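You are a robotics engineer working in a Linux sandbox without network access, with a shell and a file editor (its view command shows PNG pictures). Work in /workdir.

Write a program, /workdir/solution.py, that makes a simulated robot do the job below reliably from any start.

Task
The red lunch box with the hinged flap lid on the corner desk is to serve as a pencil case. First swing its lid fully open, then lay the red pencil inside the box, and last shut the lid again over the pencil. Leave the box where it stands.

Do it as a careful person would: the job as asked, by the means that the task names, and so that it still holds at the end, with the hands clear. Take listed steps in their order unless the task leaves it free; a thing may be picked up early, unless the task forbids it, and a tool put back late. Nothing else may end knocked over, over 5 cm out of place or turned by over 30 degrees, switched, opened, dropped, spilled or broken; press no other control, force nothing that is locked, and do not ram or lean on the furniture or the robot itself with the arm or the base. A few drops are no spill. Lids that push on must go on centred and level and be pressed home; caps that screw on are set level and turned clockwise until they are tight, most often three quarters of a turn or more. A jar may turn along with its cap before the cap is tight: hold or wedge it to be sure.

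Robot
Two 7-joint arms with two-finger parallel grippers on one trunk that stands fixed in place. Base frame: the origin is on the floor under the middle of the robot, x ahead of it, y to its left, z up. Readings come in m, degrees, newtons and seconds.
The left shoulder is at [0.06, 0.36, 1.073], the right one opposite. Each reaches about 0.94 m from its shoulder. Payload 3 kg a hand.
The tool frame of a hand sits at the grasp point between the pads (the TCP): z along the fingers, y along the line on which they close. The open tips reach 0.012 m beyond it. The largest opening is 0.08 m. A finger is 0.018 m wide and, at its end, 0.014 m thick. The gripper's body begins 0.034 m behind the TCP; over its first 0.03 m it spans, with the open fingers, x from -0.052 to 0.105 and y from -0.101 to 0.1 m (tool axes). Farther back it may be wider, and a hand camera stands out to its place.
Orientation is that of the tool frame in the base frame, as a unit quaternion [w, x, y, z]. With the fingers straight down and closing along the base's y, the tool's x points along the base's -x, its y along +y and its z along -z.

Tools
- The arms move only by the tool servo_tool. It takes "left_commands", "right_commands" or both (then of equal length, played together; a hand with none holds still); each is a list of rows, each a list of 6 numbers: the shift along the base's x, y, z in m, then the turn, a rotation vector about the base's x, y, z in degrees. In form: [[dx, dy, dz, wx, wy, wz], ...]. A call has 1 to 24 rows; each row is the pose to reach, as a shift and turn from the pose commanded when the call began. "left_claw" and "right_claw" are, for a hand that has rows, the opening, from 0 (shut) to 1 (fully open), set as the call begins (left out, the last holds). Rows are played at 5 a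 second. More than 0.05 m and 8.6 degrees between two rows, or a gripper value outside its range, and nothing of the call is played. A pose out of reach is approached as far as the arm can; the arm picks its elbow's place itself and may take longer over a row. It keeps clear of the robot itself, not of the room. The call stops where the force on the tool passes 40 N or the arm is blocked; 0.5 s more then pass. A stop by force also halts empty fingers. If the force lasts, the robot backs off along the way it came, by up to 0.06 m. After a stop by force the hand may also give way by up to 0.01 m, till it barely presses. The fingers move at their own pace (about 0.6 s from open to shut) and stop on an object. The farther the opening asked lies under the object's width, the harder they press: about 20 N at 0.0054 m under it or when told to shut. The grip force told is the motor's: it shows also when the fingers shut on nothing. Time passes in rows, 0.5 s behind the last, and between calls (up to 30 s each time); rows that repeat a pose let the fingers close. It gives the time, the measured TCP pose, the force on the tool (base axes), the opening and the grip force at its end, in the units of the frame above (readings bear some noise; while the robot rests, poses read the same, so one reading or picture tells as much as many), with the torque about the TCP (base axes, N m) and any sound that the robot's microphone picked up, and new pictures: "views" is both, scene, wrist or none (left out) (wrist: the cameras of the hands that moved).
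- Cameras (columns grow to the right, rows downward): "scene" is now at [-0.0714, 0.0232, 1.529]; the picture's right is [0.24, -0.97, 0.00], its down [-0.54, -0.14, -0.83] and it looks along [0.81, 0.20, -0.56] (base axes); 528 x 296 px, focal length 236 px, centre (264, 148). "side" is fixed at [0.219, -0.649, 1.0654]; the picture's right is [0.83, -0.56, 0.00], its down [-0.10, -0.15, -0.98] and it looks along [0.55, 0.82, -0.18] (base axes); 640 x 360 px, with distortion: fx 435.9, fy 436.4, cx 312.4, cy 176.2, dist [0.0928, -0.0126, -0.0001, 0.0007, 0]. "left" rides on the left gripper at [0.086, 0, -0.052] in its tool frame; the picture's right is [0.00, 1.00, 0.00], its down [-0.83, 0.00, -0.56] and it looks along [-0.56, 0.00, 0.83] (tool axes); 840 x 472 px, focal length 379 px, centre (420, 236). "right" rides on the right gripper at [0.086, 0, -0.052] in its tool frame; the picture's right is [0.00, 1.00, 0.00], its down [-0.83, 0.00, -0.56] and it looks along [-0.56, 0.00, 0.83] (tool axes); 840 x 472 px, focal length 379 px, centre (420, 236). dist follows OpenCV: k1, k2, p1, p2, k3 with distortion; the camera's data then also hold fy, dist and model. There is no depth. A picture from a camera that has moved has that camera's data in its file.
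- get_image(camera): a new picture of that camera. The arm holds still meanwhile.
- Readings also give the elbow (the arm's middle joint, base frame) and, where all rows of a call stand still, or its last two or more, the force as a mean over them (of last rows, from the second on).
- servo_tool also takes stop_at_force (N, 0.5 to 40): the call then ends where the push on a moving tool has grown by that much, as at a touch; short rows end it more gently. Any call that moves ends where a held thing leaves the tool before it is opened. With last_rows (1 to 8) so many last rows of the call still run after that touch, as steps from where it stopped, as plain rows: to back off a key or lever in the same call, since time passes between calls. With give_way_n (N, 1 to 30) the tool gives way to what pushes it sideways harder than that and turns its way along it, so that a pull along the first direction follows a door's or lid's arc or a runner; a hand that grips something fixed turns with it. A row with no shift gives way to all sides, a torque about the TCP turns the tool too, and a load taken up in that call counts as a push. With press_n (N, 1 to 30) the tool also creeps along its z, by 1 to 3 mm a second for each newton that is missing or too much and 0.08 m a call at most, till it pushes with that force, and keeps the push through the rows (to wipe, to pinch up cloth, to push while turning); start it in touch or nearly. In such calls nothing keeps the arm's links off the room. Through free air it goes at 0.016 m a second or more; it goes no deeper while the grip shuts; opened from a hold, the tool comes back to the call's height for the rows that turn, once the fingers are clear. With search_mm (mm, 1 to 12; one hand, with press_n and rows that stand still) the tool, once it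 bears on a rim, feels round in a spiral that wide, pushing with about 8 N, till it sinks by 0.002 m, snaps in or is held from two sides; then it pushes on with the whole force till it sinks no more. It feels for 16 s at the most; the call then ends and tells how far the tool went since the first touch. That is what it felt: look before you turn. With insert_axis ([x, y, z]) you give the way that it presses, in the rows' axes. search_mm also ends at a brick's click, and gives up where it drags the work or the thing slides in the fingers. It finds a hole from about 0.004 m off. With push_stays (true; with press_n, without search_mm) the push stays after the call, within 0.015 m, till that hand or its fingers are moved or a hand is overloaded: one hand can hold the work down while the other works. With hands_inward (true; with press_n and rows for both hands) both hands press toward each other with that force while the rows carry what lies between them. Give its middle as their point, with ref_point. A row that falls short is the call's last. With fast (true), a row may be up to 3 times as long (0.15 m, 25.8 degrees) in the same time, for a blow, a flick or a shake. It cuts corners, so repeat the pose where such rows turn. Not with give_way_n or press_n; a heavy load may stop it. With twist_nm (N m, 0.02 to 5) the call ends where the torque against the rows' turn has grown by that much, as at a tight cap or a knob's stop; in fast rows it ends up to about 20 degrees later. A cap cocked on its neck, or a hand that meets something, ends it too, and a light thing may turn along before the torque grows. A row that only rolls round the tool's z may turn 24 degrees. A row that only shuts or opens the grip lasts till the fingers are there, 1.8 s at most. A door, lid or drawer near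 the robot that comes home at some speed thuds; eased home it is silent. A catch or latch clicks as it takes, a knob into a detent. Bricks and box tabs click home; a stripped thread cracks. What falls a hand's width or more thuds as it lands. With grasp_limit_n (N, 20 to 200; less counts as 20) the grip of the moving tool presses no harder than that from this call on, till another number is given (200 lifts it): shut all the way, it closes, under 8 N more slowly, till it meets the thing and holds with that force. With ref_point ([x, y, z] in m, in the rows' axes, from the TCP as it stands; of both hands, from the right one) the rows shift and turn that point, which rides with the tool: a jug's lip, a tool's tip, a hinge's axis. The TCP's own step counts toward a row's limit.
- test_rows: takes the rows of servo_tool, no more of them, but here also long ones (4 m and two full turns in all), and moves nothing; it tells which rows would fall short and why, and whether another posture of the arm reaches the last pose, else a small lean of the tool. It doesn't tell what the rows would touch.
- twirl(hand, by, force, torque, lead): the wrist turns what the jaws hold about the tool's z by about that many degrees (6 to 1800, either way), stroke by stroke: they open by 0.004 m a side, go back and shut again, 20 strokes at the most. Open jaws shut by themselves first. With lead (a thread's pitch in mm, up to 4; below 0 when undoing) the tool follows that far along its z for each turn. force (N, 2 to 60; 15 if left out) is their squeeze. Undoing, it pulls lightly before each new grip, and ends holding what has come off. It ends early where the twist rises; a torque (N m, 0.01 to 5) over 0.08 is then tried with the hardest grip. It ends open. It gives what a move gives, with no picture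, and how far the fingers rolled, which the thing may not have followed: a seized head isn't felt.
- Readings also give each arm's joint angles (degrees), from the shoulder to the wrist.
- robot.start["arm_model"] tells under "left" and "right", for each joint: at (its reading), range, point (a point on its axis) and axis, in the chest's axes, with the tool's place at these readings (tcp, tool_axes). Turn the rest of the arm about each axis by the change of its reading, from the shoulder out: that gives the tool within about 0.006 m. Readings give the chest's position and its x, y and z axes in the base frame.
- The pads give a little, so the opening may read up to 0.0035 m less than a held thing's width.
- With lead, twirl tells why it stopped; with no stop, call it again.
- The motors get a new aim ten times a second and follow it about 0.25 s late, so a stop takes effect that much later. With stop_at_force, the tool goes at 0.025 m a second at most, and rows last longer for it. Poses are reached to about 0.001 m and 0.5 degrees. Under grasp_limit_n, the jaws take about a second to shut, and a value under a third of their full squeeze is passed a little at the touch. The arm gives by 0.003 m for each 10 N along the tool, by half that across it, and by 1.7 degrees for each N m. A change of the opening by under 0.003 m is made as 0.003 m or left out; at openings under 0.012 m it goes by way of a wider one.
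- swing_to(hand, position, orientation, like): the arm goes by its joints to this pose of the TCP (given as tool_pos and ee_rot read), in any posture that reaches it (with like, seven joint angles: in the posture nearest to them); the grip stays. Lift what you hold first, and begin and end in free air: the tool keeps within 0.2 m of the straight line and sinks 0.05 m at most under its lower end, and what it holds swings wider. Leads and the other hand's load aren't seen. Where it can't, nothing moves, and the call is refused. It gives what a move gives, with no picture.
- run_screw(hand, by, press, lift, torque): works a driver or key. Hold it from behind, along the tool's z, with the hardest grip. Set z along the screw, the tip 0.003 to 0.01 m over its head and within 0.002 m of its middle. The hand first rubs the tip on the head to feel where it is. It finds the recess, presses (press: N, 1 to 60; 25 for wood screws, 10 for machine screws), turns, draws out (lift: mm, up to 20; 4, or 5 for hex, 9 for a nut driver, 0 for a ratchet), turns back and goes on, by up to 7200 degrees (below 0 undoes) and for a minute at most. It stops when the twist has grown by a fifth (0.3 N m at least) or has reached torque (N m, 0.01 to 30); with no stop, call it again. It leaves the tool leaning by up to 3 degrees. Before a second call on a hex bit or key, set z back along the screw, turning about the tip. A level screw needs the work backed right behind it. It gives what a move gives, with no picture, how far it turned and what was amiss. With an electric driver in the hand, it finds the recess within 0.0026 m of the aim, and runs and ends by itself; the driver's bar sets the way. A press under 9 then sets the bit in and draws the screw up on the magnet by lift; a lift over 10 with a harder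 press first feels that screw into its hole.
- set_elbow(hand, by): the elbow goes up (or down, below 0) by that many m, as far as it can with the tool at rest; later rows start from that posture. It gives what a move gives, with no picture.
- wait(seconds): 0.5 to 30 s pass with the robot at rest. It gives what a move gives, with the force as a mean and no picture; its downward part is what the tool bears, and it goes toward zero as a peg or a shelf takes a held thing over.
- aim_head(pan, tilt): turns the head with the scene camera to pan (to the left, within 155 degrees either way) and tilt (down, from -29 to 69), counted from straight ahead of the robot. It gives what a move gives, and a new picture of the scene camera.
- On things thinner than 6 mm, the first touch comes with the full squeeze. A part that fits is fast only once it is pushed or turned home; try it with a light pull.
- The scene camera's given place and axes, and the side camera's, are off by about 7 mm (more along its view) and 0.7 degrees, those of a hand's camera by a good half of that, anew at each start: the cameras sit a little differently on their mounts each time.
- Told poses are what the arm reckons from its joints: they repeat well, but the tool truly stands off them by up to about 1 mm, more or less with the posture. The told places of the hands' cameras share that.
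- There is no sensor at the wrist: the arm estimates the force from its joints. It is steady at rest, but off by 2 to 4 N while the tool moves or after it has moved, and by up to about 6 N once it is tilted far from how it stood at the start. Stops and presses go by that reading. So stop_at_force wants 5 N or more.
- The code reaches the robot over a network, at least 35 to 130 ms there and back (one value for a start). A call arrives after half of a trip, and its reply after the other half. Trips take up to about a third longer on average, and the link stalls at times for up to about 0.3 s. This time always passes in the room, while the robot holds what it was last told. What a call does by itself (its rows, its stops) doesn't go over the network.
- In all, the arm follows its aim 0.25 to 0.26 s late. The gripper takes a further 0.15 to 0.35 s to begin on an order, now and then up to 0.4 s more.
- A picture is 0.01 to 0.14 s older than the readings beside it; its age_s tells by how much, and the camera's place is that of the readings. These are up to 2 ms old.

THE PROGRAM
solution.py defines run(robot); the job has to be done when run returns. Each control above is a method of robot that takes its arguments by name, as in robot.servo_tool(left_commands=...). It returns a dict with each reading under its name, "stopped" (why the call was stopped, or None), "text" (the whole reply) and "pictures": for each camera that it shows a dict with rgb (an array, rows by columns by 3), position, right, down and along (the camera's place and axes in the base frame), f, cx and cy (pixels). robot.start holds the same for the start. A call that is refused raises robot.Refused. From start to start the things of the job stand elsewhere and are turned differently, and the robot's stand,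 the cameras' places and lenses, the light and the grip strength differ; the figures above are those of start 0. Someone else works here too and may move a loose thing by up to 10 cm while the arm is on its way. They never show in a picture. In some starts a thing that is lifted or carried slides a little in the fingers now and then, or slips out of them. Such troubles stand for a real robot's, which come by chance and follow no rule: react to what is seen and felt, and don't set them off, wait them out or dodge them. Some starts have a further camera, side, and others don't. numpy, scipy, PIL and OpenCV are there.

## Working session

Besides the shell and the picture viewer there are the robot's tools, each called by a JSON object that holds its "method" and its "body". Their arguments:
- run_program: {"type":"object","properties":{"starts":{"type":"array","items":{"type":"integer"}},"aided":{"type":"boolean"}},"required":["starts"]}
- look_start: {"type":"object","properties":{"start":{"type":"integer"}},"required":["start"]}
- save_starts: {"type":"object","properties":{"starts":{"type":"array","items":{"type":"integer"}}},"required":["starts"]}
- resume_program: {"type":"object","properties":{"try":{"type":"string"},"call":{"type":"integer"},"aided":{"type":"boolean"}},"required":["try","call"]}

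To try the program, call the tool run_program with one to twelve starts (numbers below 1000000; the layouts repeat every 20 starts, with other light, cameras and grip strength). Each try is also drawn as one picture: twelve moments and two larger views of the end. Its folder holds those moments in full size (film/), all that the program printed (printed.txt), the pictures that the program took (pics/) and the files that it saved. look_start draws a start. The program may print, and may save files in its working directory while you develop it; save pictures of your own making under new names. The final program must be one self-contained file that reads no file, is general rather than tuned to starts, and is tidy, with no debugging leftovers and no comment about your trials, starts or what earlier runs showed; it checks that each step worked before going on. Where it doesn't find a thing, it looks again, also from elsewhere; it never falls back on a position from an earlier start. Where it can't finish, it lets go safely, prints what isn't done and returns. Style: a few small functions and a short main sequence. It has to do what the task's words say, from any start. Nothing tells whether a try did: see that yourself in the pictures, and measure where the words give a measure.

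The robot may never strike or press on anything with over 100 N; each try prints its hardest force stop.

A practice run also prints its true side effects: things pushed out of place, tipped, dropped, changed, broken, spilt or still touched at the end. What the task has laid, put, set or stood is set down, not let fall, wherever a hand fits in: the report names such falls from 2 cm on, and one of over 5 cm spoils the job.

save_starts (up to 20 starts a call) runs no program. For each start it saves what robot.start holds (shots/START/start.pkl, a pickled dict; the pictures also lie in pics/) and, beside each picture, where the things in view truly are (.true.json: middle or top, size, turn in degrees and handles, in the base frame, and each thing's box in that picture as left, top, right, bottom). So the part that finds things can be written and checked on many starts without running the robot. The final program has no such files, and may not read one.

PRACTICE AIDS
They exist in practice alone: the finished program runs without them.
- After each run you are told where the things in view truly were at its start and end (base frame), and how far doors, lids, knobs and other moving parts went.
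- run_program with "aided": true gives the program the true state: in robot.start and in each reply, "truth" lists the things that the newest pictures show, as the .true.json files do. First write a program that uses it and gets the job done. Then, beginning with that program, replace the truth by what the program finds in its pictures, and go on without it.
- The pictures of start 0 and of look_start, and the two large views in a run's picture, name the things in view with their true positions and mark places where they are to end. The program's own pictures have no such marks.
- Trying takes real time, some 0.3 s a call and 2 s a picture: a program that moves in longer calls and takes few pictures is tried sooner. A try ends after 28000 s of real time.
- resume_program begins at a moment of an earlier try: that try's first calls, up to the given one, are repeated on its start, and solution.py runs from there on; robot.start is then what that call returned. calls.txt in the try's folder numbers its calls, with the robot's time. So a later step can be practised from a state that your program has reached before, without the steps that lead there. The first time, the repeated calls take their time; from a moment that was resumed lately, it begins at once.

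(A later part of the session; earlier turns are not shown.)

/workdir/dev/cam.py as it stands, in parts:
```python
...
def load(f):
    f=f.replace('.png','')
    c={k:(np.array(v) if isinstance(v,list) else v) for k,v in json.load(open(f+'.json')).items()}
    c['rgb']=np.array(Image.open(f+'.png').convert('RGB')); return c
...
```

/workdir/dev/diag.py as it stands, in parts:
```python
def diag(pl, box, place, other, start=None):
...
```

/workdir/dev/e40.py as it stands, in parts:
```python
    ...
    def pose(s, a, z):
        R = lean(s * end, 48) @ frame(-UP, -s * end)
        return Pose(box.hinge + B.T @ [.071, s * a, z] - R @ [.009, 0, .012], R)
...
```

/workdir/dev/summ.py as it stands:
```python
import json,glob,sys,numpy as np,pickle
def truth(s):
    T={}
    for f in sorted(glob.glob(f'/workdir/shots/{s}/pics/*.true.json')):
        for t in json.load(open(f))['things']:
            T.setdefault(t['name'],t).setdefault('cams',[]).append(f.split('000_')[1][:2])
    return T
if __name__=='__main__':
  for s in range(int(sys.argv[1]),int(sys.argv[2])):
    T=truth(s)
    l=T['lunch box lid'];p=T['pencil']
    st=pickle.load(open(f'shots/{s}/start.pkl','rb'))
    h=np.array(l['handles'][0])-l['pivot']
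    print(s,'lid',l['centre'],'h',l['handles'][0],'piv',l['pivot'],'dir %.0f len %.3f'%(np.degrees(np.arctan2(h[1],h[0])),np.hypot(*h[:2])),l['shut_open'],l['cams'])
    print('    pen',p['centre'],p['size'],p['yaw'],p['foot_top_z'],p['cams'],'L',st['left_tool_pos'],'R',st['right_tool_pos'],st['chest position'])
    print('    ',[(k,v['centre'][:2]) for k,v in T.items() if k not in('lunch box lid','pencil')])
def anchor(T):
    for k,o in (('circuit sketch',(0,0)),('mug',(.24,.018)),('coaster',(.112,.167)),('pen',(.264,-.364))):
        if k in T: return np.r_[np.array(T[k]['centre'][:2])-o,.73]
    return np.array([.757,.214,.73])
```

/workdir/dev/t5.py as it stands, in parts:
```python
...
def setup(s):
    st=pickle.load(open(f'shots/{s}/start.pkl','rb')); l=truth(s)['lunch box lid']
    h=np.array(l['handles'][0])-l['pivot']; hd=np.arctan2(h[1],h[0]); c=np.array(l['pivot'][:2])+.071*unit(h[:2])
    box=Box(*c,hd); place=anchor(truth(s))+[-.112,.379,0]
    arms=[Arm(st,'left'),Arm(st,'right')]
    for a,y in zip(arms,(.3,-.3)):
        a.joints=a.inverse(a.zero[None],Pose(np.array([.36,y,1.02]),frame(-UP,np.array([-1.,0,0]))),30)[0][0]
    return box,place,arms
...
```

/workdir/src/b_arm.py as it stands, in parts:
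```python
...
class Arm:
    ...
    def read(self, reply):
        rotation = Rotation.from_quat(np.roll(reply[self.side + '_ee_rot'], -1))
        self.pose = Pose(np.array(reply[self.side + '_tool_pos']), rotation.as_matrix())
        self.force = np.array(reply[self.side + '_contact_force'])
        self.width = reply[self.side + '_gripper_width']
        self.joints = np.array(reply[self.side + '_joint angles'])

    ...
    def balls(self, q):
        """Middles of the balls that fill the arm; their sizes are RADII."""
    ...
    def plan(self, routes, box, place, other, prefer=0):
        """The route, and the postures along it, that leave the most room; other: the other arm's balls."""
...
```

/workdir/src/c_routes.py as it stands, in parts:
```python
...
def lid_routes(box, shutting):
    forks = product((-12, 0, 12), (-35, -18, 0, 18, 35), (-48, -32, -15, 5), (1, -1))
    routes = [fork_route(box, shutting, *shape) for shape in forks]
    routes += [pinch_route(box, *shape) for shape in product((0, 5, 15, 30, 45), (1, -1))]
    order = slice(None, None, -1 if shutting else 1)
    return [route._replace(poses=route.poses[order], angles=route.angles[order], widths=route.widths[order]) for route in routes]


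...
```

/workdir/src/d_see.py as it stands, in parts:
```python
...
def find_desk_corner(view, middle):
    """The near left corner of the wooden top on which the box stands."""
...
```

```bash
cd /workdir; cat src/c_routes.py src/d_see.py
```

```text
# ---------------------------------------------------------------- routes of the hands

def hook_route(box, end, pitch, roll, flip):
    """Jaws round the lip, rolled toward the given end so that the pad on that side comes just under it."""
    R = lean(box.front, pitch) @ lean(end, roll) @ frame(-UP, flip * box.front)
    p = box.hinge + .1412 * box.front + .031 * np.sin(np.radians(roll)) * UP - .0033 * end - R @ [-.009 * flip, 0, -.005]
    poses = [Pose(p + .02 * box.front + .08 * UP, R), Pose(p + .015 * box.front, R), Pose(p, R)]
    return Route(poses, (0, 0, 0), abs(pitch - 3) * 6e-4 + abs(roll - 11) * 5e-4, (pitch, roll, flip), .02)


def brace_route(box, end, outward, spin, rearward):
    """A corner of the shut fingers' tip comes against the end of the box, just under the rim of its base."""
    camera = end * np.sin(np.radians(spin)) - box.front * np.cos(np.radians(spin))
    R = lean(-box.front, rearward) @ lean(end, outward) @ frame(-UP, camera)
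    corner = min((R @ [x, y, .012] for x in (-.009, .009) for y in (-.014, .014)), key=(end + .1 * UP).dot)
    p = box.hinge + .108 * box.front + .104 * end - .005 * UP - corner
    poses = [Pose(p + .07 * end + .06 * UP, R), Pose(p + .02 * end, R), Pose(p, R)]
    return Route(poses, (0, 0, 0), abs(rearward) * 2e-4, (outward, spin, rearward))


def brace_routes(box, end):
    slants = [(34, spin, rearward) for spin in (10, 30, 50) for rearward in (-10, 0, 7)] + [(42, 52, 0), (40, 32, 9)]
    return [brace_route(box, end, *slant) for slant in slants]


def fork_pose(box, angle, bearing, dip, aside, depth, flip):
    """Jaws astride the lid's front edge, the lower one by depth under the lip, and the opening that leaves a little play.

    The hand is turned off the lid's middle line by bearing, off its plane by dip, and shifted along the edge by aside.
    """
    radial, side, normal = box.lid_axes(angle).T
    bearing, (cos, sin) = np.radians(bearing), turn(UP, dip)[:2, 0]
    away = radial * np.cos(bearing) + side * np.sin(bearing)
    along, across, sideways = -cos * away - sin * normal, cos * normal - sin * away, np.cross(normal, away)
    lip, rim, top = (back / np.cos(bearing) * away + up * normal for back, up in ((0, .002), (-.0065, 0), (-.013, .03)))
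    tips = max(lip @ along + depth, top @ along + .014)
    lower = min(lip @ across, rim @ across) - .001
    upper = max(top @ across, (LID_THICK + tips * sin) / cos) + .007
    p = box.hinge + .1465 * radial + aside * side + (tips - .012) * along + (lower + upper) / 2 * across
    return Pose(p - .009 * np.sign(bearing) * sideways, frame(along, flip * sideways)), upper - lower


def fork_route(box, shutting, low, high, dip, flip):
    """Carries the lid between the open jaws; low and high are the bearings when it is ajar and when it is open.

    The box is light, so the fingers slide along the lid only where that does not drag it.
    """
    bearings = np.interp(SWING, (14, 82), (low, high))
    dips = np.interp(SWING, (0, 26, 38, LID_OPEN), (38, 22, 21, dip))
    asides = np.interp(SWING, (60, 94), (0, high * .0017))
    depths = np.interp(SWING, (3, 26), (.0105, .022)) if shutting else np.interp(SWING, (26, 48, 71), (.0105, .018, .022))
    poses, widths = zip(*(fork_pose(box, *stage, flip) for stage in zip(SWING, bearings, dips, asides, depths)))
    cost = abs(low) * 4e-4 + abs(high) * 3e-4 + max(-dip, 0) * 4e-4
    return lid_route(poses, widths, .02 * box.front, -poses[-1].R[:, 2], cost, (low, high, dip, flip))


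def pinch_route(box, pitch, flip):
    """Carries the lid by the two ends of its lip, the hand turning with it."""
    R = lean(UP[::-1], pitch) @ frame(-UP, flip * UP[::-1])
    corner = np.array([.141, 0, -.004 + .006 * np.sin(np.radians(pitch))])
    p = corner - R @ [-.009 * flip, 0, .012]
    poses = [Pose(box.hinge + axes @ p, axes @ R) for axes in map(box.lid_axes, SWING)]
    return lid_route(poses, [.05] * len(SWING), .008 * box.front, UP, abs(pitch - 5) * 1e-4 - .015, (pitch, flip))


def lid_route(poses, widths, ahead, away, cost, note):
    """A swing of the lid with the way in from ahead of the lip and the way out when it is open."""
    before = [shifted(poses[0], ahead + .07 * UP), shifted(poses[0], ahead)]
    after = [shifted(poses[-1], .025 * away), shifted(poses[-1], .07 * away)]
    return Route([*before, *poses, *after], np.pad(SWING, 2, 'edge'), cost, note, widths=widths)


def lid_routes(box, shutting):
    forks = product((-12, 0, 12), (-35, -18, 0, 18, 35), (-48, -32, -15, 5), (1, -1))
    routes = [fork_route(box, shutting, *shape) for shape in forks]
    routes += [pinch_route(box, *shape) for shape in product((0, 5, 15, 30, 45), (1, -1))]
    order = slice(None, None, -1 if shutting else 1)
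    return [route._replace(poses=route.poses[order], angles=route.angles[order], widths=route.widths[order]) for route in routes]


def tip_down(point, R):
    """The pose in which the lowest edge of the fingers' tips lies at a point."""
    return Pose(point - R @ [.009 * np.clip(-20 * R[2, 0], -1, 1), 0, .012], R)


def press_routes(box, depth):
    """The shut fingers come down on the lid behind its lip."""
    spot = box.hinge + .118 * box.front + LID_THICK * UP
    routes = []
    for yaw, slant in product((90, 180, 270), (0, 15, 30)):
        R = lean(-unit(spot * [1, 1, 0]), slant) @ frame(-UP, turn(UP, yaw) @ unit(spot * [1, 1, 0]))
        poses = [tip_down(spot + height * UP, R) for height in (.07, .014, -depth)]
        routes.append(Route(poses, (LID_AJAR, LID_AJAR, 0), slant * 4e-4, (yaw, slant)))
    return routes


def pencil_pose(middle, way, tilt, roll=0):
    """The grip on a pencil that points along way; the hand leans along it by tilt."""
    return tip_down(middle - .0025 * UP, turn(way, roll) @ lean(way, tilt) @ frame(-UP, way))


def carry_route(box, pencil, goal, tilt, askew, roll, cost):
    """Takes the pencil to a goal, over the open lid only where that is in the way. Jaws set askew turn it as they shut."""
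    off_middle = 8e-4 * tilt * (not askew)
    first = pencil_pose(pencil.middle + off_middle * pencil.way, turn(UP, askew) @ pencil.way, tilt)
    last = pencil_pose(goal.middle + off_middle * goal.way, goal.way, tilt, roll)
    above = shifted(first, -.08 * first.R[:, 2])
    line = np.linspace(above.p, last.p, 9) * [1, 1, 0] + .88 * UP
    height = .82 if box.distance(line, LID_OPEN).min() > .095 else .96
    over = [Pose(np.r_[pose.p[:2], height], pose.R) for pose in (above, last)]
    poses = [above, first, between(first, above, .5), above, between(above, over[0], .5)]
    poses += [between(*over, share) for share in np.linspace(0, 1, 7)] + [between(over[1], last, .5), last]
    cost += (abs(tilt) + abs(roll)) * 2e-4 + abs(askew) * 2e-4 + np.linalg.norm(twist(first, last)) * 2e-5
    return Route(poses, [LID_OPEN] * len(poses), cost, (tilt, askew, roll, height, np.round(goal[1], 1)))


def carry_routes(box, pencil, goals, rolls):
    """goals: the pencil's middle and direction there, and what speaks against that place."""
    grips = [(tilt, 0) for tilt in (-32, -16, 0, 16)] + list(product((-14, 0, 14), (-50, 50)))
    return [carry_route(box, Pencil(pencil.middle, flip * pencil.way), Pencil(middle, sign * way), *grip, roll, cost)
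            for (middle, way, cost), flip, sign, grip, roll in product(goals, (1, -1), (1, -1), grips, rolls)]


def places_in_box(box):
    floor = box.middle + .009 * UP
    return [(floor + ahead * box.front + aside * box.side, turn(UP, skew) @ box.side, abs(skew) * 1e-4 + abs(aside) * .2)
            for ahead, aside, skew in ((.028, 0, 0), (.028, .012, 0), (.028, -.012, 0), (.012, 0, 30), (.012, 0, -30))]


def places_on_desk(box, corner):
    """Near the desk's front edge and clear of the lid, from where either hand can take the pencil on."""
    spots = np.array([[corner[0] + .09, box.middle[1] + apart, DESK + .0045] for apart in np.arange(.2, .36, .01)])
    spot = spots[np.argmax(box.distance(spots + .14 * UP, LID_OPEN) > .14)]
    return [(spot, np.array(way), .04) for way in ([1., 0, 0], [0, 1., 0])]


# ---------------------------------------------------------------- seeing

def camera_axes(view):
    return np.column_stack([view['right'], view['down'], view['along']])


def project(view, points):
    local = (points - view['position']) @ camera_axes(view)
    return local[..., :2] / np.maximum(local[..., 2:], 1e-3) * view['f'] + [view['cx'], view['cy']]


def sample(image, pixels):
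    pixels = pixels.astype(np.float32)
    return cv2.remap(image, pixels[..., 0], pixels[..., 1], cv2.INTER_LINEAR)


def top_view(view, middle, half, height, cell):
    """The picture laid onto a level square, and the place of each of its cells."""
    steps = np.arange(-half, half, cell)
    x, y = np.meshgrid(middle[0] + steps, middle[1] + steps, indexing='ij')
    places = np.dstack([x, y, np.full_like(x, height)])
    return sample(view['rgb'], project(view, places)), places


def tinted(rgb, low, high, saturation):
    """Mask of the pixels whose hue lies between low and high degrees, red being 0."""
    hue, strength, value = cv2.split(cv2.cvtColor(rgb.astype(np.float32) / 255, cv2.COLOR_RGB2HSV))
    hue = (hue + 180) % 360 - 180
    return ((low < hue) & (hue < high) & (strength > saturation) & (value > .15)).astype(np.uint8)


def patches(mask, opening=1):
    mask = cv2.morphologyEx(mask, cv2.MORPH_OPEN, np.ones((opening, opening), np.uint8))
    count, labels = cv2.connectedComponents(mask)
    return [labels == i for i in range(1, count)]


def find_desk_corner(view, middle):
    """The near left corner of the wooden top on which the box stands."""
    rgb, places = top_view(view, middle, .9, DESK, .005)
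    around = np.linalg.norm(places - middle, axis=2) < .25
    top = max(patches(tinted(rgb, 22, 46, .3), 5), key=lambda patch: (patch & around).sum(), default=None)
    if top is None:
        return None
    points = places[top & (places[..., 0] < middle[0])]
    left = np.percentile(points[:, 1], 99.5)
    return np.array([points[points[:, 1] > left - .015, 0].min(), left, DESK])
```

```bash
cd /workdir; cat src/e_move.py src/f_job.py src/g_job.py src/z_dev.py dev/e51.py dev/build.sh dev/L.sh
```

```text
# ---------------------------------------------------------------- moving

class Rig:
    """The robot with its two arms, and the place of the desk."""

    def __init__(self, robot):
        self.robot = robot
        self.arms = Arm(robot.start, 'left'), Arm(robot.start, 'right')
        self.corner = None
        self.reply = robot.start

    def other(self, arm):
        return self.arms[arm is self.arms[0]]

    def read(self, reply):
        self.reply = reply
        for arm in self.arms:
            arm.read(reply)
        return reply

    def look(self, camera):
        return self.robot.get_image(camera=camera)['pictures'][camera]

    def move(self, paths, step=.03, claw=None, **options):
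        """Leads each arm through its poses; False where a force or the arm's reach ended the move."""
        rows = {arm: [arm.aim] for arm in paths}
        for goals in zip(*paths.values()):
            legs = [(rows[arm][-1], goal) for arm, goal in zip(paths, goals)]
            span = max(max(np.linalg.norm(b.p - a.p), np.linalg.norm(twist(a, b)) * .004) for a, b in legs)
            count = int(span / step) + 1
            for arm, (a, b) in zip(paths, legs):
                rows[arm] += [between(a, b, (i + 1) / count) for i in range(count)]
        for first in range(1, len(rows[arm]), 24):
            for arm in paths:
                part = rows[arm][first:first + 24]
                options[arm.side + '_commands'] = [[*(pose.p - arm.aim.p), *twist(arm.aim, pose)] for pose in part]
                if claw is not None:
                    options[arm.side + '_claw'] = min(claw / .08, 1)
                arm.aim = part[-1]
            reply = self.read(self.robot.servo_tool(**options))
            if reply['stopped'] or 'out of reach' in reply['text']:
                log('   !!', reply['stopped'], [l for l in reply['text'].split('\n') if 'reach' in l])  #DEV
                for arm in self.arms if reply['stopped'] else paths:
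                    arm.aim = arm.pose
                return False
        return True

    def lead(self, arm, poses, **options):
        if not self.move({arm: poses}, **options):
            raise Failed(f'the {arm.side} hand was stopped on its way')

    def settle(self, arm, width):
        """Sets the jaws in free air and counts later moves from where the hand has come to rest."""
        self.grip(arm, width)
        log('   off', np.round((arm.pose.p - arm.aim.p) * 1e3, 1), np.round(twist(arm.aim, arm.pose), 1))  #DEV
        arm.aim = arm.pose

    def grip(self, arm, width, **options):
        self.move({arm: [arm.aim] * 4}, claw=width, **options)

    def plan(self, arms, routes, box, other_joints=None, prefer=0):
        """The best plan for one of the arms, the other standing where it is or in the given posture."""
        plans = []
        for arm in arms:
            other = self.other(arm)
            balls = other.balls(np.array([other.joints if other_joints is None else other_joints]))[0]
            plans.append(arm.plan(routes, box, self.corner, balls, prefer))
        return max(plans, key=lambda plan: plan.score)

    def swing(self, plan):
        """Goes by the joints to the first pose of a plan; False unless the robot finds the rest of it within reach."""
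        arm, (first, *rest) = plan.arm, plan.route.poses
        try:
            reply = self.read(self.robot.swing_to(
                hand=arm.side, position=first.p.tolist(), like=plan.postures[0].tolist(),
                orientation=np.roll(Rotation.from_matrix(first.R).as_quat(), 1).tolist()))
        except self.robot.Refused as refusal:
            log('   refused', str(refusal)[:200])  #DEV
            return False
        arm.aim = arm.pose
        if reply['stopped']:
            raise Failed(f'the {arm.side} arm was stopped on its way')
        rows = [[*(pose.p - arm.aim.p), *twist(arm.aim, pose)] for pose in [first] + rest]
        text = self.robot.test_rows(**{arm.side + '_commands': rows})['text']
        if 'fall short' in text: log('   test', round(plan.score, 3), plan.route.note, text[:200])  #DEV
        return 'fall short' not in text

    def set_out(self, arms, routes, box, prefer=0):
        """Brings one of the arms to the start of the best route that it can follow."""
        for _ in range(4):
            plan = self.plan(arms, routes, box, prefer=prefer)
            log('  plan', plan.arm.side, round(plan.room, 3), plan.route.note)  #DEV
            if plan.room > -.01 and self.swing(plan):
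                return plan.arm, plan.route
            routes = [route for route in routes if route is not plan.route] or routes
        raise Failed('no hand finds a way there')


# ---------------------------------------------------------------- the catch

def park(rig, arm, box, angle):
    side = np.sign(arm.points[0, 1])
    routes = [Route([Pose(np.array([x, side * y, 1.02]), frame(-UP, turn(UP, yaw) @ [-1, 0, 0]))], [angle])
              for x, y in ((.36, .3), (.33, .2)) for yaw in (0, 90)]
    rig.set_out([arm], routes, box)


def plan_opening(rig, box):
    """Which hand lifts the lip and how, and at which end of the box the other hand holds against it."""
    choices = []
    for arm, end, pitch, flip in product(rig.arms, (box.side, -box.side), (2, 8), (1, -1)):
        if end[0] < .6 and end[1] * np.sign(arm.points[0, 1]) < .75:
            hook = rig.plan([arm], [hook_route(box, end, pitch, 11, flip)], box, prefer=.05)
            if hook.room > -.03:
                brace = rig.plan([rig.other(arm)], brace_routes(box, end), box, hook.postures[-1])
                choices.append((min(hook.room + .005, brace.room, .012) - .0006 * pitch + .001 * flip, end, hook))
    log('  opening', sorted((round(c[0] * 1e3), c[2].arm.side[0], c[2].route.note) for c in choices)[::-1][:3])  #DEV
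    return max(choices, key=lambda choice: choice[0], default=(-1, None, None))


def strain_catch(rig, box, end, lifter, holder, idle):
    """Clamps the box between the hands, ever harder, and lifts the lip till its pull is gone."""
    seat, axis, most, lifted = lifter.aim, np.cross(UP, end), 0, 0
    out = []  #DEV
    for k, size in enumerate((9, 16, 23, 28, 31, 33, 34, 35, 35, 36, 36, 36, 36)):
        hold, pull = holder.force - idle[holder], lifter.force - idle[lifter]
        before, lifted, most = lifted, lifter.pose.p[2] - seat.p[2], max(most, -pull[2])
        out.append(f'{hold @ end:.0f},{hold[2]:.0f}/{-pull[2]:.0f}/{lifted * 1e3:.0f}/{state(rig)[0][0]}')  #DEV
        if lifter.width < .052 or lifted > .005 and (lifted - before > .0037 or -pull[2] < .3 * most):
            break
        load = (hold - pull * [1, 1, 0]) * [.5, .5, 1]
        wanted = size * unit(end - .3 * box.front + .72 * min(k, 1) * UP)
        push = np.clip((wanted - load) * 5e-4, -.004, .004)
        rise = np.clip(min(.001 + .0004 * k + .001 * max(0, k - 5), .011) - lifted, -.002, .003)
        upright = turn(axis, -twist(seat, lifter.pose) @ axis) @ lifter.aim.R
        goals = {holder: [shifted(holder.aim, -push)], lifter: [Pose(lifter.aim.p + [*push[:2], rise], upright)]}
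        if not rig.move(goals, step=.0012) and k:
            break
    log('   ', *out, lifter.width, state(rig))  #DEV


def free_catch(rig, box):
    score, end, hook = plan_opening(rig, box)
    if score < -.025:
        raise Failed('the lip is out of reach')
    lifter, hook = rig.set_out([hook.arm], [hook.route], box, prefer=.05)
    rig.lead(lifter, hook.poses[1:2], step=.02, claw=.08)
    rig.settle(lifter, .08)
    rig.lead(lifter, hook.poses[2:], step=.004)
    rig.grip(lifter, .05, grasp_limit_n=32)
    holder, brace = rig.set_out([rig.other(lifter)], brace_routes(box, end), box)
    log('   seat', np.round((lifter.pose.p - hook.poses[2].p) * 1e3, 1), np.round(twist(hook.poses[2], lifter.pose), 1), lifter.width, state(rig))  #DEV
    rig.lead(holder, brace.poses[1:2], step=.02, claw=0)
    rig.settle(holder, 0)
    idle = {arm: arm.force for arm in rig.arms}
    rig.move({holder: brace.poses[2:]}, step=.004)
    strain_catch(rig, box, end, lifter, holder, idle)
    rest = Pose(np.r_[lifter.pose.p[:2], min(lifter.pose.p[2], hook.poses[2].p[2] + .006)], hook.poses[2].R)
    rig.move({holder: [shifted(holder.pose, .002 * end)], lifter: [rest]}, step=.003)
    rig.move({holder: [shifted(holder.aim, .025 * end), brace.poses[0]]})
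    rig.grip(lifter, .08)
    rig.move({lifter: [shifted(rest, .02 * box.front), hook.poses[0]]}, step=.02)
    for arm in (holder, lifter):
        park(rig, arm, box, 0)


# ---------------------------------------------------------------- the lid

def swing_lid(rig, box, shutting):
    arm, route = rig.set_out(rig.arms, lid_routes(box, shutting), box)
    rig.settle(arm, .08)
    rig.lead(arm, route.poses[1:2], step=.015)
    rig.settle(arm, .08)
    rig.lead(arm, route.poses[2:3], step=.005)
    rig.grip(arm, route.widths[0], grasp_limit_n=20)
    out = [(arm.width, state(rig))]  #DEV
    for pose, width in zip(route.poses[3:-2], route.widths[1:]):
        rig.lead(arm, [pose], step=.008, claw=width)
        out.append(f'{arm.width * 1e3:.0f}/{state(rig)[0][0]:.0f}/' + ','.join(f'{v:.0f}' for v in (true_box(rig).middle - box.middle) @ box.lid_axes(0)[:, :2] * 1e3) + '*' * len(state(rig)[2:]))  #DEV
    rig.grip(arm, .08)
    rig.lead(arm, route.poses[-2:], step=.01)
    log('  swing', *out, state(rig))  #DEV
    park(rig, arm, box, route.angles[-1])


def press_lid(rig, box, depth):
    arm, route = rig.set_out(rig.arms, press_routes(box, depth), box)
    rig.grip(arm, 0)
    rig.lead(arm, route.poses[1:2], step=.02)
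    rig.move({arm: route.poses[2:]}, step=.001)
    log('  press', arm.force, arm.pose.p[2], state(rig))  #DEV
    rig.lead(arm, route.poses[1::-1], step=.02)
    park(rig, arm, box, 0)


# ---------------------------------------------------------------- the pencil

def carry_pencil(rig, box, pencil):
    routes = carry_routes(box, pencil, places_in_box(box), (-12, 0, 12))
    routes += carry_routes(box, pencil, places_on_desk(box, rig.corner), (0,))
    arm, route = rig.set_out(rig.arms, routes, box)
    rig.settle(arm, .06 if route.note[1] else .04)
    rig.lead(arm, [shifted(route.poses[1], .01 * UP)], step=.02)
    rig.lead(arm, route.poses[1:2], step=.004)
    rig.grip(arm, 0, grasp_limit_n=20)
    log('  grip', arm.width, arm.force, pen(rig))  #DEV
    rig.lead(arm, route.poses[2:-1], step=.02)
    log('  over', arm.width, pen(rig))  #DEV
    rig.lead(arm, [shifted(route.poses[-1], .01 * UP)], step=.015)
    rig.lead(arm, route.poses[-1:], step=.003)
    log('  down', arm.width, arm.force, pen(rig), state(rig))  #DEV
    rig.grip(arm, .016)
    rig.lead(arm, route.poses[-2:-4:-1], step=.015)
    park(rig, arm, box, LID_OPEN)


def log(*a):
    print(*a, file=open('log.txt', 'a'))
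    if isinstance(a[0], str) and a[0] in ('FAILED', 'end'): print(*a)
def thing(rig, name):
    return next((t for t in rig.reply.get('truth', []) if t['name'] == name), None)
def state(rig):
    l, b = thing(rig, 'lunch box lid'), thing(rig, 'lunch box')
    snd = [x[:60] for x in rig.reply.get('text', '').split('\n') if 'click' in x or 'thud' in x]
    return (l and (l['now'], l['pivot']), b and (b['yaw'], b.get('tilt', '>15')), *snd)
def true_box(rig):
    l = thing(rig, 'lunch box lid'); ax = np.array(l['axis']); n = unit(np.cross(UP, ax) * [1, 1, 0])
    b = thing(rig, 'lunch box')
    if l['now'] < 60: n = unit((np.array(l['handles'][0]) - l['pivot']) * [1, 1, 0])
    return Box(*(np.array(l['pivot']) + HINGE_BACK * n)[:2], np.arctan2(n[1], n[0]))
np.set_printoptions(suppress=True, linewidth=200)
def pen(rig):
    p = thing(rig, 'pencil'); return p and (p['centre'], p['yaw'], p.get('tilt'))
def true_pencil(rig):
    p = thing(rig, 'pencil'); return Pencil(np.array(p['centre']), turn(UP, p['yaw']) @ [1, 0, 0])
def run(robot):
    rig = Rig(robot); box = true_box(rig); p = true_pencil(rig)
    rig.corner = find_desk_corner(robot.start['pictures']['scene'], box.middle)
    try:
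        for arm in rig.arms: park(rig, arm, box, 0)
        for i in range(3):
            free_catch(rig, true_box(rig))
            if state(rig)[0][0] > 1.5: break
        swing_lid(rig, true_box(rig), False)
        if state(rig)[0][0] < 100: raise Failed('lid')
        for i in range(3):
            b = true_box(rig); p = true_pencil(rig) if thing(rig, 'pencil') else p
            log('pencil', np.round((p.middle - b.middle) @ b.lid_axes(0) * 1e3))
            if b.distance(p.middle, LID_OPEN) < 0: break
            carry_pencil(rig, b, p)
        swing_lid(rig, true_box(rig), True)
        press_lid(rig, true_box(rig), .006)
    except Failed as f: log('FAILED', f)
    log('end', state(rig), np.round((true_box(rig).pose - box.pose) * [1e3, 1e3, 57]))
#!/bin/bash
cd /workdir; cat src/[a-z]_*.py > solution.py; python3 -m py_compile solution.py
#!/bin/bash
# usage: L.sh run starts...
r=$1; shift
for s in "$@"; do echo "== $s"; grep -v "plan .* None\|opening\|   seat\|  press\|  down\|   off\|  over\|  grip\|11, 1)$" /workdir/runs/${r}_start$s/log.txt | sed 's/(the readings.*//; s/swing ([^/]*)) /swing /' | cut -c1-${W:-260} | head -${N:-34}; done
```

```bash
cd /workdir; cat runs/071_start24/log.txt | cut -c1-400; ls runs/071_start24 runs/071_start24/film; cat dev/t7.py; cat dev/t5.py
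```

```text
  plan left 0.03 None
  plan right 0.03 None
  opening [(12, 'r', (2, 11, 1)), (10, 'r', (2, 11, -1)), (8, 'r', (8, 11, 1))]
  plan right 0.016 (2, 11, 1)
   off [-0.5 -0.3  0.5] [0.  0.1 0.1]
  plan left 0.024 (34, 10, 7)
   seat [ 0.2 -0.4  0.1] [-0.3 -0.2 -0.2] 0.0596 ((-0.0, [0.86, -0.178, 0.776]), (-78.0, 1))
   off [-0.2  0.4  0. ] [-0.  -0.3 -0.2]
    2,2/0/0/-0.0 6,1/1/-0/-0.0 13,4/4/-0/0.1 16,9/8/-0/0.2 20,14/3/6/3.0 0.0596 ((3.0, [0.862, -0.179, 0.775]), (-79.0, 0))
  plan left 0.03 None
  plan right 0.03 None
  plan right 0.017 (0, 0, -48, -1)
   off [-0.1  0.   0.1] [-0.1  0.1  0. ]
   off [ 0.1  0.7 -0.1] [-0.   0.2  0.1]
  swing (0.051, ((2.6, [0.861, -0.173, 0.775]), (-78.0, 0))) 47/12/-3,-1 44/24/-3,-1 44/33/-7,0 41/45/-7,0 38/56/-7,1 35/64/-7,0 32/74/-7,0 28/93/-7,0 23/105/-5,0 ((105.0, [0.866, -0.173, 0.775]), (-78.0, 0))
  plan right 0.03 None
pencil [ -18. -264.    4.]
  plan right 0.014 (-14, -50, 0, 0.82, array([ 0.2, -1. ,  0. ]))
   off [-0.1  0.   0. ] [0. 0. 0.]
  grip 0.0068 [0.9 0.6 0.1] ([0.763, 0.076, 0.734], 43.0, 0)
  over 0.0068 ([0.77, -0.194, 0.774], -78.0, 0)
  down 0.0068 [ 0.5  2.3 -0.5] ([0.77, -0.194, 0.739], -78.0, 0) ((105.0, [0.866, -0.173, 0.775]), (-78.0, 0))
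  plan right 0.03 None
pencil [27.  1.  8.]
  plan right 0.017 (0, 0, -48, 1)
   off [-0.1  0.3  0. ] [0. 0. 0.]
   off [ 0.2  0.4 -0.3] [-0.1 -0.2  0.3]
   !! stopped in row 4 (right hand): the force on the tool passed its limit at 45 N (the readings are from after the stop); the commanded pose is now the measured one []
FAILED the right hand was stopped on its way
end ((59.1, [0.661, -0.206, 0.742]), (-77.0, '>15')) [-59.   2. 178.]
runs/071_start24:
calls.txt
film
film.png
log.txt
pics
printed.txt
solution.py

runs/071_start24/film:
00_0s.png
01_11s.png
02_24s.png
03_36s.png
04_50s.png
05_63s.png
06_75s.png
07_98s.png
08_113s.png
09_127s.png
10_143s.png
11_157s.png
exec(open('dev/t5.py').read().split('def one')[0])
def one(s):
    box,place,arms=setup(s); res=[]; t=time.time(); R=lid_routes(box)
    for routes in (R[:-10],):
      best=[]
      for A,B in (arms,arms[::-1]):
        ob=B.balls(B.joints[None])[0]
        f=A.plan(routes,box,place,ob); best.append((f.score,A.side[0],f,ob))
      _,a,f,ob=max(best,key=lambda b:b[0])
      res.append(f'{a} {f.room*1e3:.0f} {f.route.note} '+(diag(f,box,place,ob).split(') ')[0][:34] if -.1<f.room<.008 else ''))
    return f'{s} {np.degrees(box.pose[2]):.0f} '+' | '.join(res)
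from multiprocessing import Pool
for r in Pool(2).map(one,(0,1,2,4,8,11,13,16,17,19)): print(r)
exec(open('dev/t.py').read().split('for s in')[0])
def setup(s):
    st=pickle.load(open(f'shots/{s}/start.pkl','rb')); l=truth(s)['lunch box lid']
    h=np.array(l['handles'][0])-l['pivot']; hd=np.arctan2(h[1],h[0]); c=np.array(l['pivot'][:2])+.071*unit(h[:2])
    box=Box(*c,hd); place=anchor(truth(s))+[-.112,.379,0]
    arms=[Arm(st,'left'),Arm(st,'right')]
    for a,y in zip(arms,(.3,-.3)):
        a.joints=a.inverse(a.zero[None],Pose(np.array([.36,y,1.02]),frame(-UP,np.array([-1.,0,0]))),30)[0][0]
    return box,place,arms
def one(s):
    box,place,arms=setup(s); out=[]
    for (A,B),sg,k,p,r in product((arms,arms[::-1]),(1,-1),(1,-1),(-3,3,8),(6,11,16)):
        end=box.side*sg
        if end[0]>.75: continue
        hk=A.plans([hook_route(box,end,p,r,k)],box,place,B.balls(B.joints[None])[0])[0]
        if hk.score>-.02:
            ob=A.balls(hk.postures[2][None])[0]
            br=B.plans(brace_routes(box,end),box,place,ob)[0]
            out.append((round(min(br.score,hk.score)*1000),A.side[0],round(np.degrees(np.arctan2(end[1],end[0]))),p,r,k,round(hk.score*1e3),round(br.score*1e3),br.route.note,diag(br,box,place,ob)[:40]))
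    out.sort(reverse=True)
    return f'{s} {np.degrees(box.pose[2]):.0f} '+' | '.join(' '.join(map(str,o)) for o in out[:1])+f' {box.pose[:2]*100}'
if __name__=='__main__':
    from multiprocessing import Pool
    for r in Pool(2).map(one,range(20)): print(r)
```

```bash
cd /workdir; cat runs/071_start22/log.txt | cut -c1-400 | tail -12; cat runs/071_start20/log.txt | cut -c1-300 | tail
```

```text
  down 0.0068 [-0.6  0.6  8.4] ([0.755, -0.116, 0.746], 136.0, 5) ((105.0, [0.775, -0.033, 0.775]), (-15.0, 0))
  plan left 0.03 None
pencil [13.  2.  8.]
  plan right 0.007 (0, -18, -15, -1)
   off [-0.2  0.   0.2] [-0.   0.   0.1]
   off [-0.   0.1 -0.4] [-0.  -0.   0.1]
  swing (0.0348, ((105.0, [0.775, -0.033, 0.775]), (-15.0, 0))) 35/97/1,1 38/86/1,0 38/74/1,2 41/60/1,2 44/48/1,1 47/37/1,1 47/25/1,1 50/14/1,0 50/3/-1,-0 ((2.6, [0.777, -0.033, 0.775]), (-17.0, 0))
  plan right 0.03 None
  plan right 0.03 (180, 0)
  press [ 1.7  4.5 17.7] 0.8215 ((1.6, [0.78, -0.028, 0.779]), (-17.0, 2))
  plan right 0.03 None
end ((2.6, [0.777, -0.032, 0.775]), None) [ 2.  8. -1.]
   off [-0.3  0.1 -0.5] [ 0.2  0.  -0.2]
    2,-1/1/0/-0.0 12,1/3/1/0.0 12,5/5/0/0.1 16,7/4/6/3.2 0.0581 ((3.2, [0.75, -0.078, 0.775]), (1.0, 0))
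  plan left 0.027 None
  plan right 0.03 None
  plan right -0.011 (12, 0, 5, -1)
  plan right -0.011 (12, -18, 5, -1)
  plan right -0.011 (12, 0, -15, -1)
  plan right -0.011 (12, -18, 5, 1)
FAILED no hand finds a way there
end ((2.6, [0.745, -0.077, 0.775]), None) [-4. -0. -0.]
```

```bash
cd /workdir; grep -h "  press" runs/*/log.txt | cut -c1-170 | tail -30; cat runs/071_start22/calls.txt | tail -12 | cut -c1-300
```

```text
  press [-3.2 -3.  12.6] 0.8173 ((-0.0, [0.707, -0.257, 0.775]), (136.0, 0), 'heard: click')
  press [1.1 0.6 9.4] 0.8168 ((-0.0, [0.784, -0.084, 0.775]), (-11.0, 0), 'heard: click')
  press [-2.8 -1.3 12.6] 0.8185 ((-0.0, [0.846, -0.096, 0.775]), (-177.0, 0), 'heard: click')
  press [ 3.  -1.9  8.4] 0.8174 ((-0.0, [0.798, -0.106, 0.776]), (-93.0, 1), 'heard: click')
  press [-1.6 -1.2  9.7] 0.8166 ((-0.0, [0.782, -0.025, 0.775]), (-16.0, 0), 'heard: click')
  press [ 0.   2.2 11.3] 0.8165 ((-0.0, [0.726, -0.055, 0.775]), (11.0, 0), 'heard: click')
  press [-0.4 -1.1 -1.3] 0.8131 ((105.0, [0.885, -0.024, 0.775]), (-19.0, 0))
  press [ 3.   3.9 12.4] 0.8171 ((-0.0, [0.83, -0.087, 0.776]), (-38.0, 0), 'heard: click')
  press [ 0.4 -1.1 -1. ] 0.8106 ((105.0, [0.732, 0.047, 0.775]), (-153.0, '>15'))
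  press [ 0.3 -1.9  1. ] 0.8109 ((105.0, [0.846, -0.103, 0.775]), (-172.0, 0))
  press [0.3 0.5 0.9] 0.8108 ((105.0, [0.87, -0.178, 0.775]), (-80.0, 0))
  press [ 3.8 -2.1 10.2] 0.817 ((-0.0, [0.904, -0.181, 0.776]), (-115.0, 0), 'heard: click')
  press [1.  3.9 9.1] 0.8186 ((-0.0, [0.879, -0.019, 0.775]), (-9.0, 0), 'heard: click')
  press [ 1.7  4.5 17.7] 0.8215 ((1.6, [0.78, -0.028, 0.779]), (-17.0, 2))
  press [ 1.   2.6 10.6] 0.8173 ((-0.0, [0.789, -0.076, 0.775]), (-10.0, 0), 'heard: click')
  press [ 1.6 -1.8 10. ] 0.8181 ((-0.0, [0.828, -0.098, 0.775]), (-179.0, 0), 'heard: click')
82 151.4 s servo_tool
83 153.9 s servo_tool
84 157.1 s swing_to
85 157.1 s test_rows
86 160.2 s swing_to
87 160.2 s test_rows
88 164.6 s servo_tool
89 165.7 s servo_tool
90 170.5 s servo_tool
91 172.1 s servo_tool
92 175.3 s swing_to
93 175.3 s test_rows
```

View /workdir/runs/071_start24/film.png

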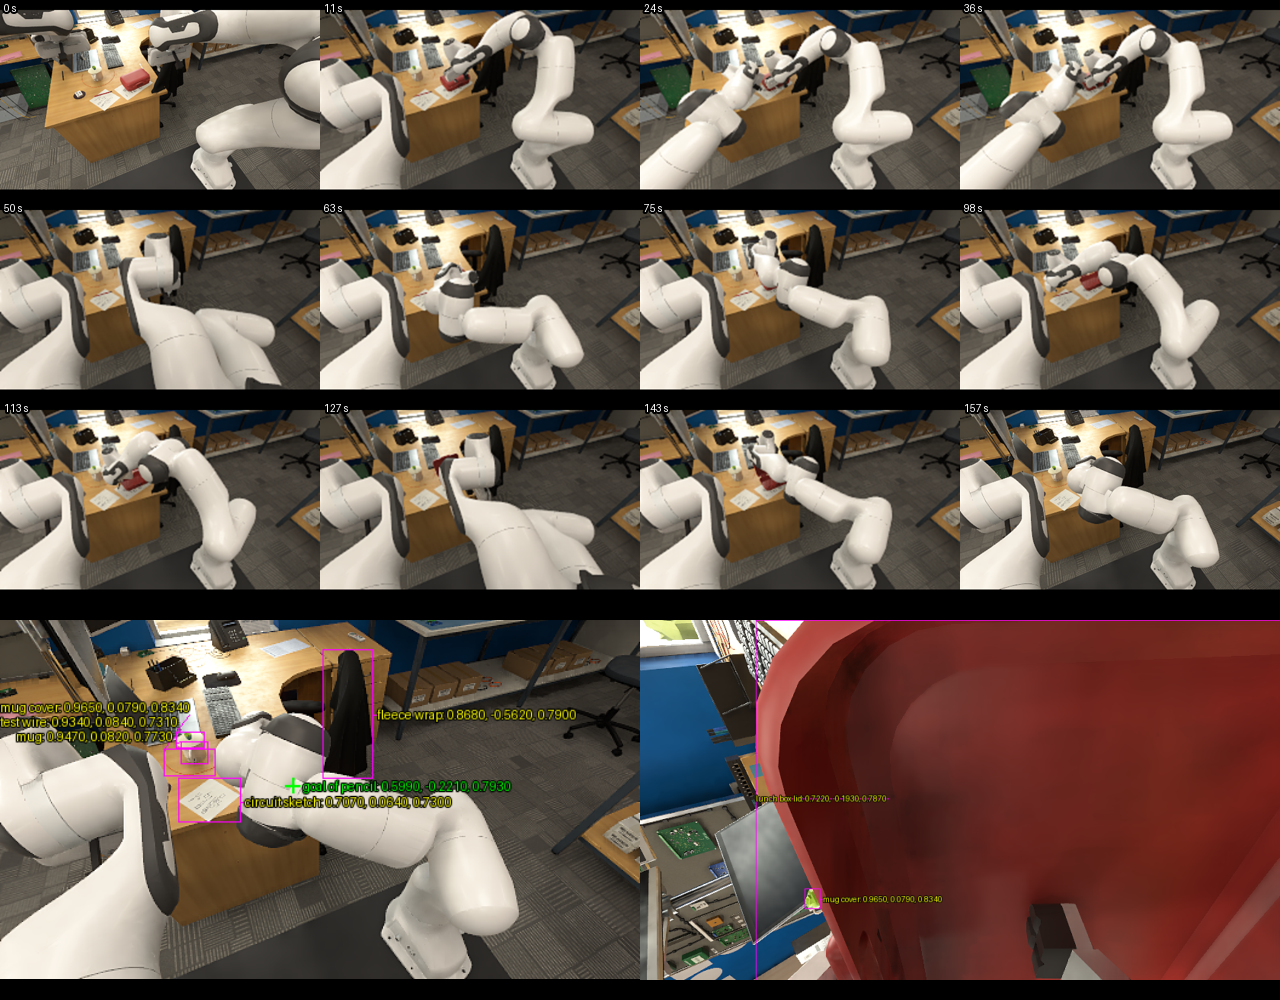

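```bash
cd /workdir; cat dev/t.py dev/diag.py | head -60; cat > dev/t7.py <<'E'
exec(open('dev/t5.py').read().split('def one')[0])
import sys
def one(s):
    box,place,arms=setup(s); res=[]; t=time.time(); R=lid_routes(box,True)
    for dip in (-48,-32,-15,None):
      routes=[r for r in R if (len(r.note)==4 and r.note[2]==dip) or (dip is None and len(r.note)==2)]
      best=[]
      for A,B in (arms,arms[::-1]):
        ob=B.balls(B.joints[None])[0]
        f=A.plan(routes,box,place,ob); best.append((f.score,A.side[0],f,ob))
      _,a,f,ob=max(best,key=lambda b:b[0])
      res.append(f'{a} {f.room*1e3:.0f} {f.route.note} '+(diag(f,box,place,ob).split(') ')[0][:34] if -.1<f.room<.008 else ''))
    return f'{s} {np.degrees(box.pose[2]):.0f} {np.round(box.pose[:2],2)} '+' | '.join(res)
from multiprocessing import Pool
for r in Pool(2).map(one,(0,1,4,6,8,9,11,19)): print(r)
E
bash dev/build.sh; time python3 dev/t7.py
```

```text
import sys,pickle,time; sys.path.insert(0,'dev')
from summ import truth,anchor
for f in ('a_geo','b_arm','c_routes'): exec(open(f'src/{f}.py').read())
exec(open('dev/diag.py').read())
np.set_printoptions(suppress=True,precision=0,linewidth=200)
for s in map(int,sys.argv[1:]):
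    st=pickle.load(open(f'shots/{s}/start.pkl','rb')); l=truth(s)['lunch box lid']
    h=np.array(l['handles'][0])-l['pivot']; hd=np.arctan2(h[1],h[0]); c=np.array(l['pivot'][:2])+.071*unit(h[:2])
    box=Box(*c,hd); place=anchor(truth(s))+[-.112,.379,0]
    arms=[Arm(st,'left'),Arm(st,'right')]
    for a,y in zip(arms,(.33,-.33)):
        a.joints=a.inverse(a.zero[None],Pose(np.array([.38,y,1.05]),frame(-UP,np.array([-1.,0,0]))),30)[0][0]
    t0=time.time(); out=[]
    for (A,B),sg,k in product((arms,arms[::-1]),(1,-1),(1,-1)):
        end=box.side*sg
        hk=A.plan([hook_route(box,end,p,k,f) for p in (-8,0,8,15,22) for f in (1,.5,0)],box,place,B.balls(B.joints[None])[0])
        msg=f'{A.side[0]} end {np.degrees(np.arctan2(end[1],end[0])):4.0f} {hk.score*1000:3.0f} {hk.route.note} '
        if hk.score>-.05:
            br=B.plan(brace_routes(box,end),box,place,A.balls(hk.postures[2][None])[0])
            msg+=f' brace {br.score*1000:3.0f} {br.route.note} '+diag(br,box,place,A.balls(hk.postures[2][None])[0])
            if br.score>-.05:
                fk=B.plan(fork_routes(box,end,HANDOVER,105),box,place,A.balls(hk.postures[-1][None])[0],br.postures[0],True)
                msg+=f' fork {fk.score*1000:3.0f} '+diag(fk,box,place,A.balls(hk.postures[-1][None])[0],br.postures[0])
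                out.append((min(hk.score,br.score),msg))
    print('start',s,'dir',round(np.degrees(hd)),np.round(c*100), max(out)[1] if out else None)
def diag(pl, box, place, other, start=None):
    A=pl.arm; q=(A.joints if start is None else start)[None]; worst=[]
    way=[A.joints+(pl.postures[0]-A.joints)*t for t in np.linspace(0,1,13)[2:-1]]; n=len(way)
    ang=[pl.route.angles[0]]*n+list(pl.route.angles)
    for i,(q,a) in enumerate(zip(way+list(pl.postures),ang)):
        q=q[None]; miss=A.inverse(q,pl.route.poses[i-n],1)[1] if i>=n else np.zeros(1); free=i<=n
        balls=A.balls(q); body=slice(None if free else -3); p=(balls-place)[0]
        T=dict(miss=-5*miss+(miss<1e-3),reach=2*(WRIST_REACH-np.linalg.norm(balls[:,7]-balls[:,0],axis=1)),joint=np.minimum(q-A.low,A.high-q)[0]/500,
          pillar=(rod_distance(balls[:,6:],A.points[0]-.4*UP,A.points[0])-RADII[6:]-.12)[0],
          fold=(np.linalg.norm(balls[:,10:,None]-balls[:,None,2:6],axis=3)-RADII[10:,None]-RADII[2:6])[0]+.02,
          apart=(np.linalg.norm(balls[:,body,None]-other,axis=3)-RADII[body,None]-RADII)[0],
          desk=(p[:,2]-RADII)[body], room=(room_distance(balls,place)-RADII)[0,body]+1e-6, near=(box.distance(balls,a)-RADII)[0,body]+(-.005 if free else pl.route.snug))
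        for k,v in T.items():
            j=np.unravel_index(np.argmin(v),v.shape); worst.append((round(float(v.min())*1000),k,i-n,tuple(map(int,j)),balls[0,j[0]]-place if k=='room' else None))
    out={}
    for w in sorted(worst,key=lambda w:w[0]): out.setdefault(w[1],w)
    return ' '.join(f'{w[1]}{w[0]}@{w[2]}{w[3]}'+('' if w[4] is None else str(np.round(w[4]*100))) for w in list(out.values())[:2])
0 -87 [ 1. -0.] r 7 (12, 0, -48, -1) room7@12(11,)[ 23. -83.   6.] near | r 7 (12, 0, -32, -1) room7@12(11,)[ 23. -83.   6.] near | r 7 (12, 0, -15, -1) room7@12(11,)[ 23. -83.   6.] desk | l -500 (0, -1) 
1 -96 [ 1. -0.] r 11 (0, -35, -48, -1)  | r 12 (0, -35, -32, -1)  | r 16 (0, -35, -15, 1)  | l -744 (15, -1) 
4 -167 [ 1. -0.] r 17 (0, 0, -48, 1)  | l -326 (0, -35, -32, -1)  | r -276 (0, -18, -15, -1)  | l -1454 (45, -1) 
6 165 [ 1. -0.] r 17 (0, 0, -48, 1)  | r 23 (0, 0, -32, 1)  | r 27 (0, 0, -15, 1)  | r -474 (45, 1) 
8 147 [ 1. -0.] r 17 (0, 0, -48, 1)  | r 24 (0, 18, -32, 1)  | r 18 (-12, 35, -15, 1)  | r -1545 (45, -1) 
9 136 [ 1. -0.] r 17 (0, 0, -48, 1)  | r 23 (0, 0, -32, 1)  | r 27 (0, 0, -15, 1)  | r -300 (45, -1) 
11 -84 [ 1. -0.] r 2 (12, 0, -48, -1) room2@12(11,)[ 17. -80.   6.] near | r 2 (12, 0, -32, -1) room2@12(11,)[ 17. -80.   6.] near | r 2 (12, 0, -15, -1) room2@12(11,)[ 17. -80.   6.] desk | r 4 (45, -1) reach4@0(0,
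19 178 [ 1. -0.] r 17 (0, 0, -48, 1)  | r 23 (0, 0, -32, 1)  | r 27 (0, 18, -15, 1)  | l -1095 (45, 1) 
real	0m8.096s
user	0m14.461s
sys	0m0.370s
```

```bash
cd /workdir; cat dev/summ.py | head -30; cat > dev/t10.py <<'E'
exec(open('dev/t5.py').read().split('def one')[0])
exec(open('src/d_see.py').read())
for s in range(20):
    box,place,arms=setup(s); st=pickle.load(open(f'shots/{s}/start.pkl','rb'))
    c=find_desk_corner(st['pictures']['scene'],box.middle); T=truth(s)
    f=T.get('fleece wrap'); 
    print(s,list(st['pictures']),np.round((c-place)*1e3)[:2], 'box',np.round(box.pose*[1e3,1e3,57.3]),'corner',np.round(place[:2]*1e3), 'pencil', np.round(np.array(T['pencil']['centre'][:2])*1e3) if 'pencil' in T else None, st['head pan, tilt'], f and np.round((np.array(f['centre'])-place)*1e3))
E
python3 dev/t10.py
```

```text
import json,glob,sys,numpy as np,pickle
def truth(s):
    T={}
    for f in sorted(glob.glob(f'/workdir/shots/{s}/pics/*.true.json')):
        for t in json.load(open(f))['things']:
            T.setdefault(t['name'],t).setdefault('cams',[]).append(f.split('000_')[1][:2])
    return T
if __name__=='__main__':
  for s in range(int(sys.argv[1]),int(sys.argv[2])):
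    T=truth(s)
    l=T['lunch box lid'];p=T['pencil']
    st=pickle.load(open(f'shots/{s}/start.pkl','rb'))
    h=np.array(l['handles'][0])-l['pivot']
    print(s,'lid',l['centre'],'h',l['handles'][0],'piv',l['pivot'],'dir %.0f len %.3f'%(np.degrees(np.arctan2(h[1],h[0])),np.hypot(*h[:2])),l['shut_open'],l['cams'])
    print('    pen',p['centre'],p['size'],p['yaw'],p['foot_top_z'],p['cams'],'L',st['left_tool_pos'],'R',st['right_tool_pos'],st['chest position'])
    print('    ',[(k,v['centre'][:2]) for k,v in T.items() if k not in('lunch box lid','pencil')])
def anchor(T):
    for k,o in (('circuit sketch',(0,0)),('mug',(.24,.018)),('coaster',(.112,.167)),('pen',(.264,-.364))):
        if k in T: return np.r_[np.array(T[k]['centre'][:2])-o,.73]
    return np.array([.757,.214,.73])
0 ['scene', 'right', 'left', 'side'] [-12. -16.] box [ 753. -148.  -87.] corner [545. 493.] pencil [686.  51.] [14.1, 33.9] None
1 ['scene', 'right', 'left', 'side'] [-15.  14.] box [ 865. -103.  -96.] corner [645. 493.] pencil [752. 128.] [-2.8, 31.0] None
2 ['scene', 'right', 'left', 'side'] [-16.   9.] box [ 754. -108. -106.] corner [595. 493.] pencil [744.  97.] [-21.4, 49.2] None
3 ['scene', 'right', 'left', 'side'] [-24.   7.] box [766. -50.  31.] corner [645. 593.] pencil [788. 255.] [7.9, 51.4] None
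4 ['scene', 'right', 'left', 'side'] [ -1. -25.] box [ 789. -192. -167.] corner [595. 443.] pencil [761.  75.] [-4.0, 41.2] None
5 ['scene', 'right', 'left', 'side'] [-2. -8.] box [658.  55.  90.] corner [545. 643.] pencil [600. 327.] [-6.8, 35.1] None
6 ['scene', 'right', 'left', 'side'] [ -2. -20.] box [ 638. -112.  165.] corner [495. 493.] pencil [602. 185.] [-21.0, 41.1] None
7 ['scene', 'right', 'left', 'side'] [-0. -6.] box [715. -88.  84.] corner [595. 543.] pencil [770. 171.] [19.0, 47.0] None
8 ['scene', 'right', 'left', 'side'] [-14.  -0.] box [ 806. -137.  147.] corner [645. 493.] pencil [783.  69.] [-18.3, 35.3] None
9 ['scene', 'right', 'left', 'side'] [14.  7.] box [699. -45. 136.] corner [545. 593.] pencil [679. 222.] [11.6, 37.9] None
10 ['scene', 'right', 'left', 'side'] [ 8. -2.] box [ 763. -199.   45.] corner [595. 493.] pencil [764.  98.] [16.0, 51.1] None
11 ['scene', 'right', 'left', 'side'] [ 2. -8.] box [ 677. -120.  -84.] corner [545. 493.] pencil [760. 134.] [11.4, 40.8] [  275. -1004.    60.]
12 ['scene', 'right', 'left', 'side'] [9. 8.] box [ 554. -214. -115.] corner [445. 443.] pencil [619.   6.] [-28.4, 52.6] [  275. -1004.    60.]
13 ['scene', 'right', 'left', 'side'] [ -9. -12.] box [ 771. -159. -100.] corner [595. 443.] pencil [767.  85.] [-4.4, 49.9] None
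14 ['scene', 'right', 'left', 'side'] [ 10. -14.] box [715. -46.  60.] corner [595. 593.] pencil [709. 283.] [-5.4, 53.6] None
15 ['scene', 'right', 'left', 'side'] [11. 15.] box [ 706. -142.   19.] corner [545. 493.] pencil [654. 193.] [3.2, 40.0] None
16 ['scene', 'right', 'left', 'side'] [17. -6.] box [717.  37. 115.] corner [595. 643.] pencil [710. 287.] [-9.8, 40.1] None
17 ['scene', 'right', 'left', 'side'] [ 8. 17.] box [838. -20.  91.] corner [595. 593.] pencil [678. 291.] [7.8, 40.6] None
18 ['scene', 'right', 'left', 'side'] [-7. 19.] box [ 753. -213.   63.] corner [595. 443.] pencil [746. 133.] [10.7, 38.4] None
19 ['scene', 'right', 'left', 'side'] [-12.  22.] box [ 698. -105.  178.] corner [495. 543.] pencil [551. 116.] [14.7, 44.7] [  275. -1004.    60.]
```

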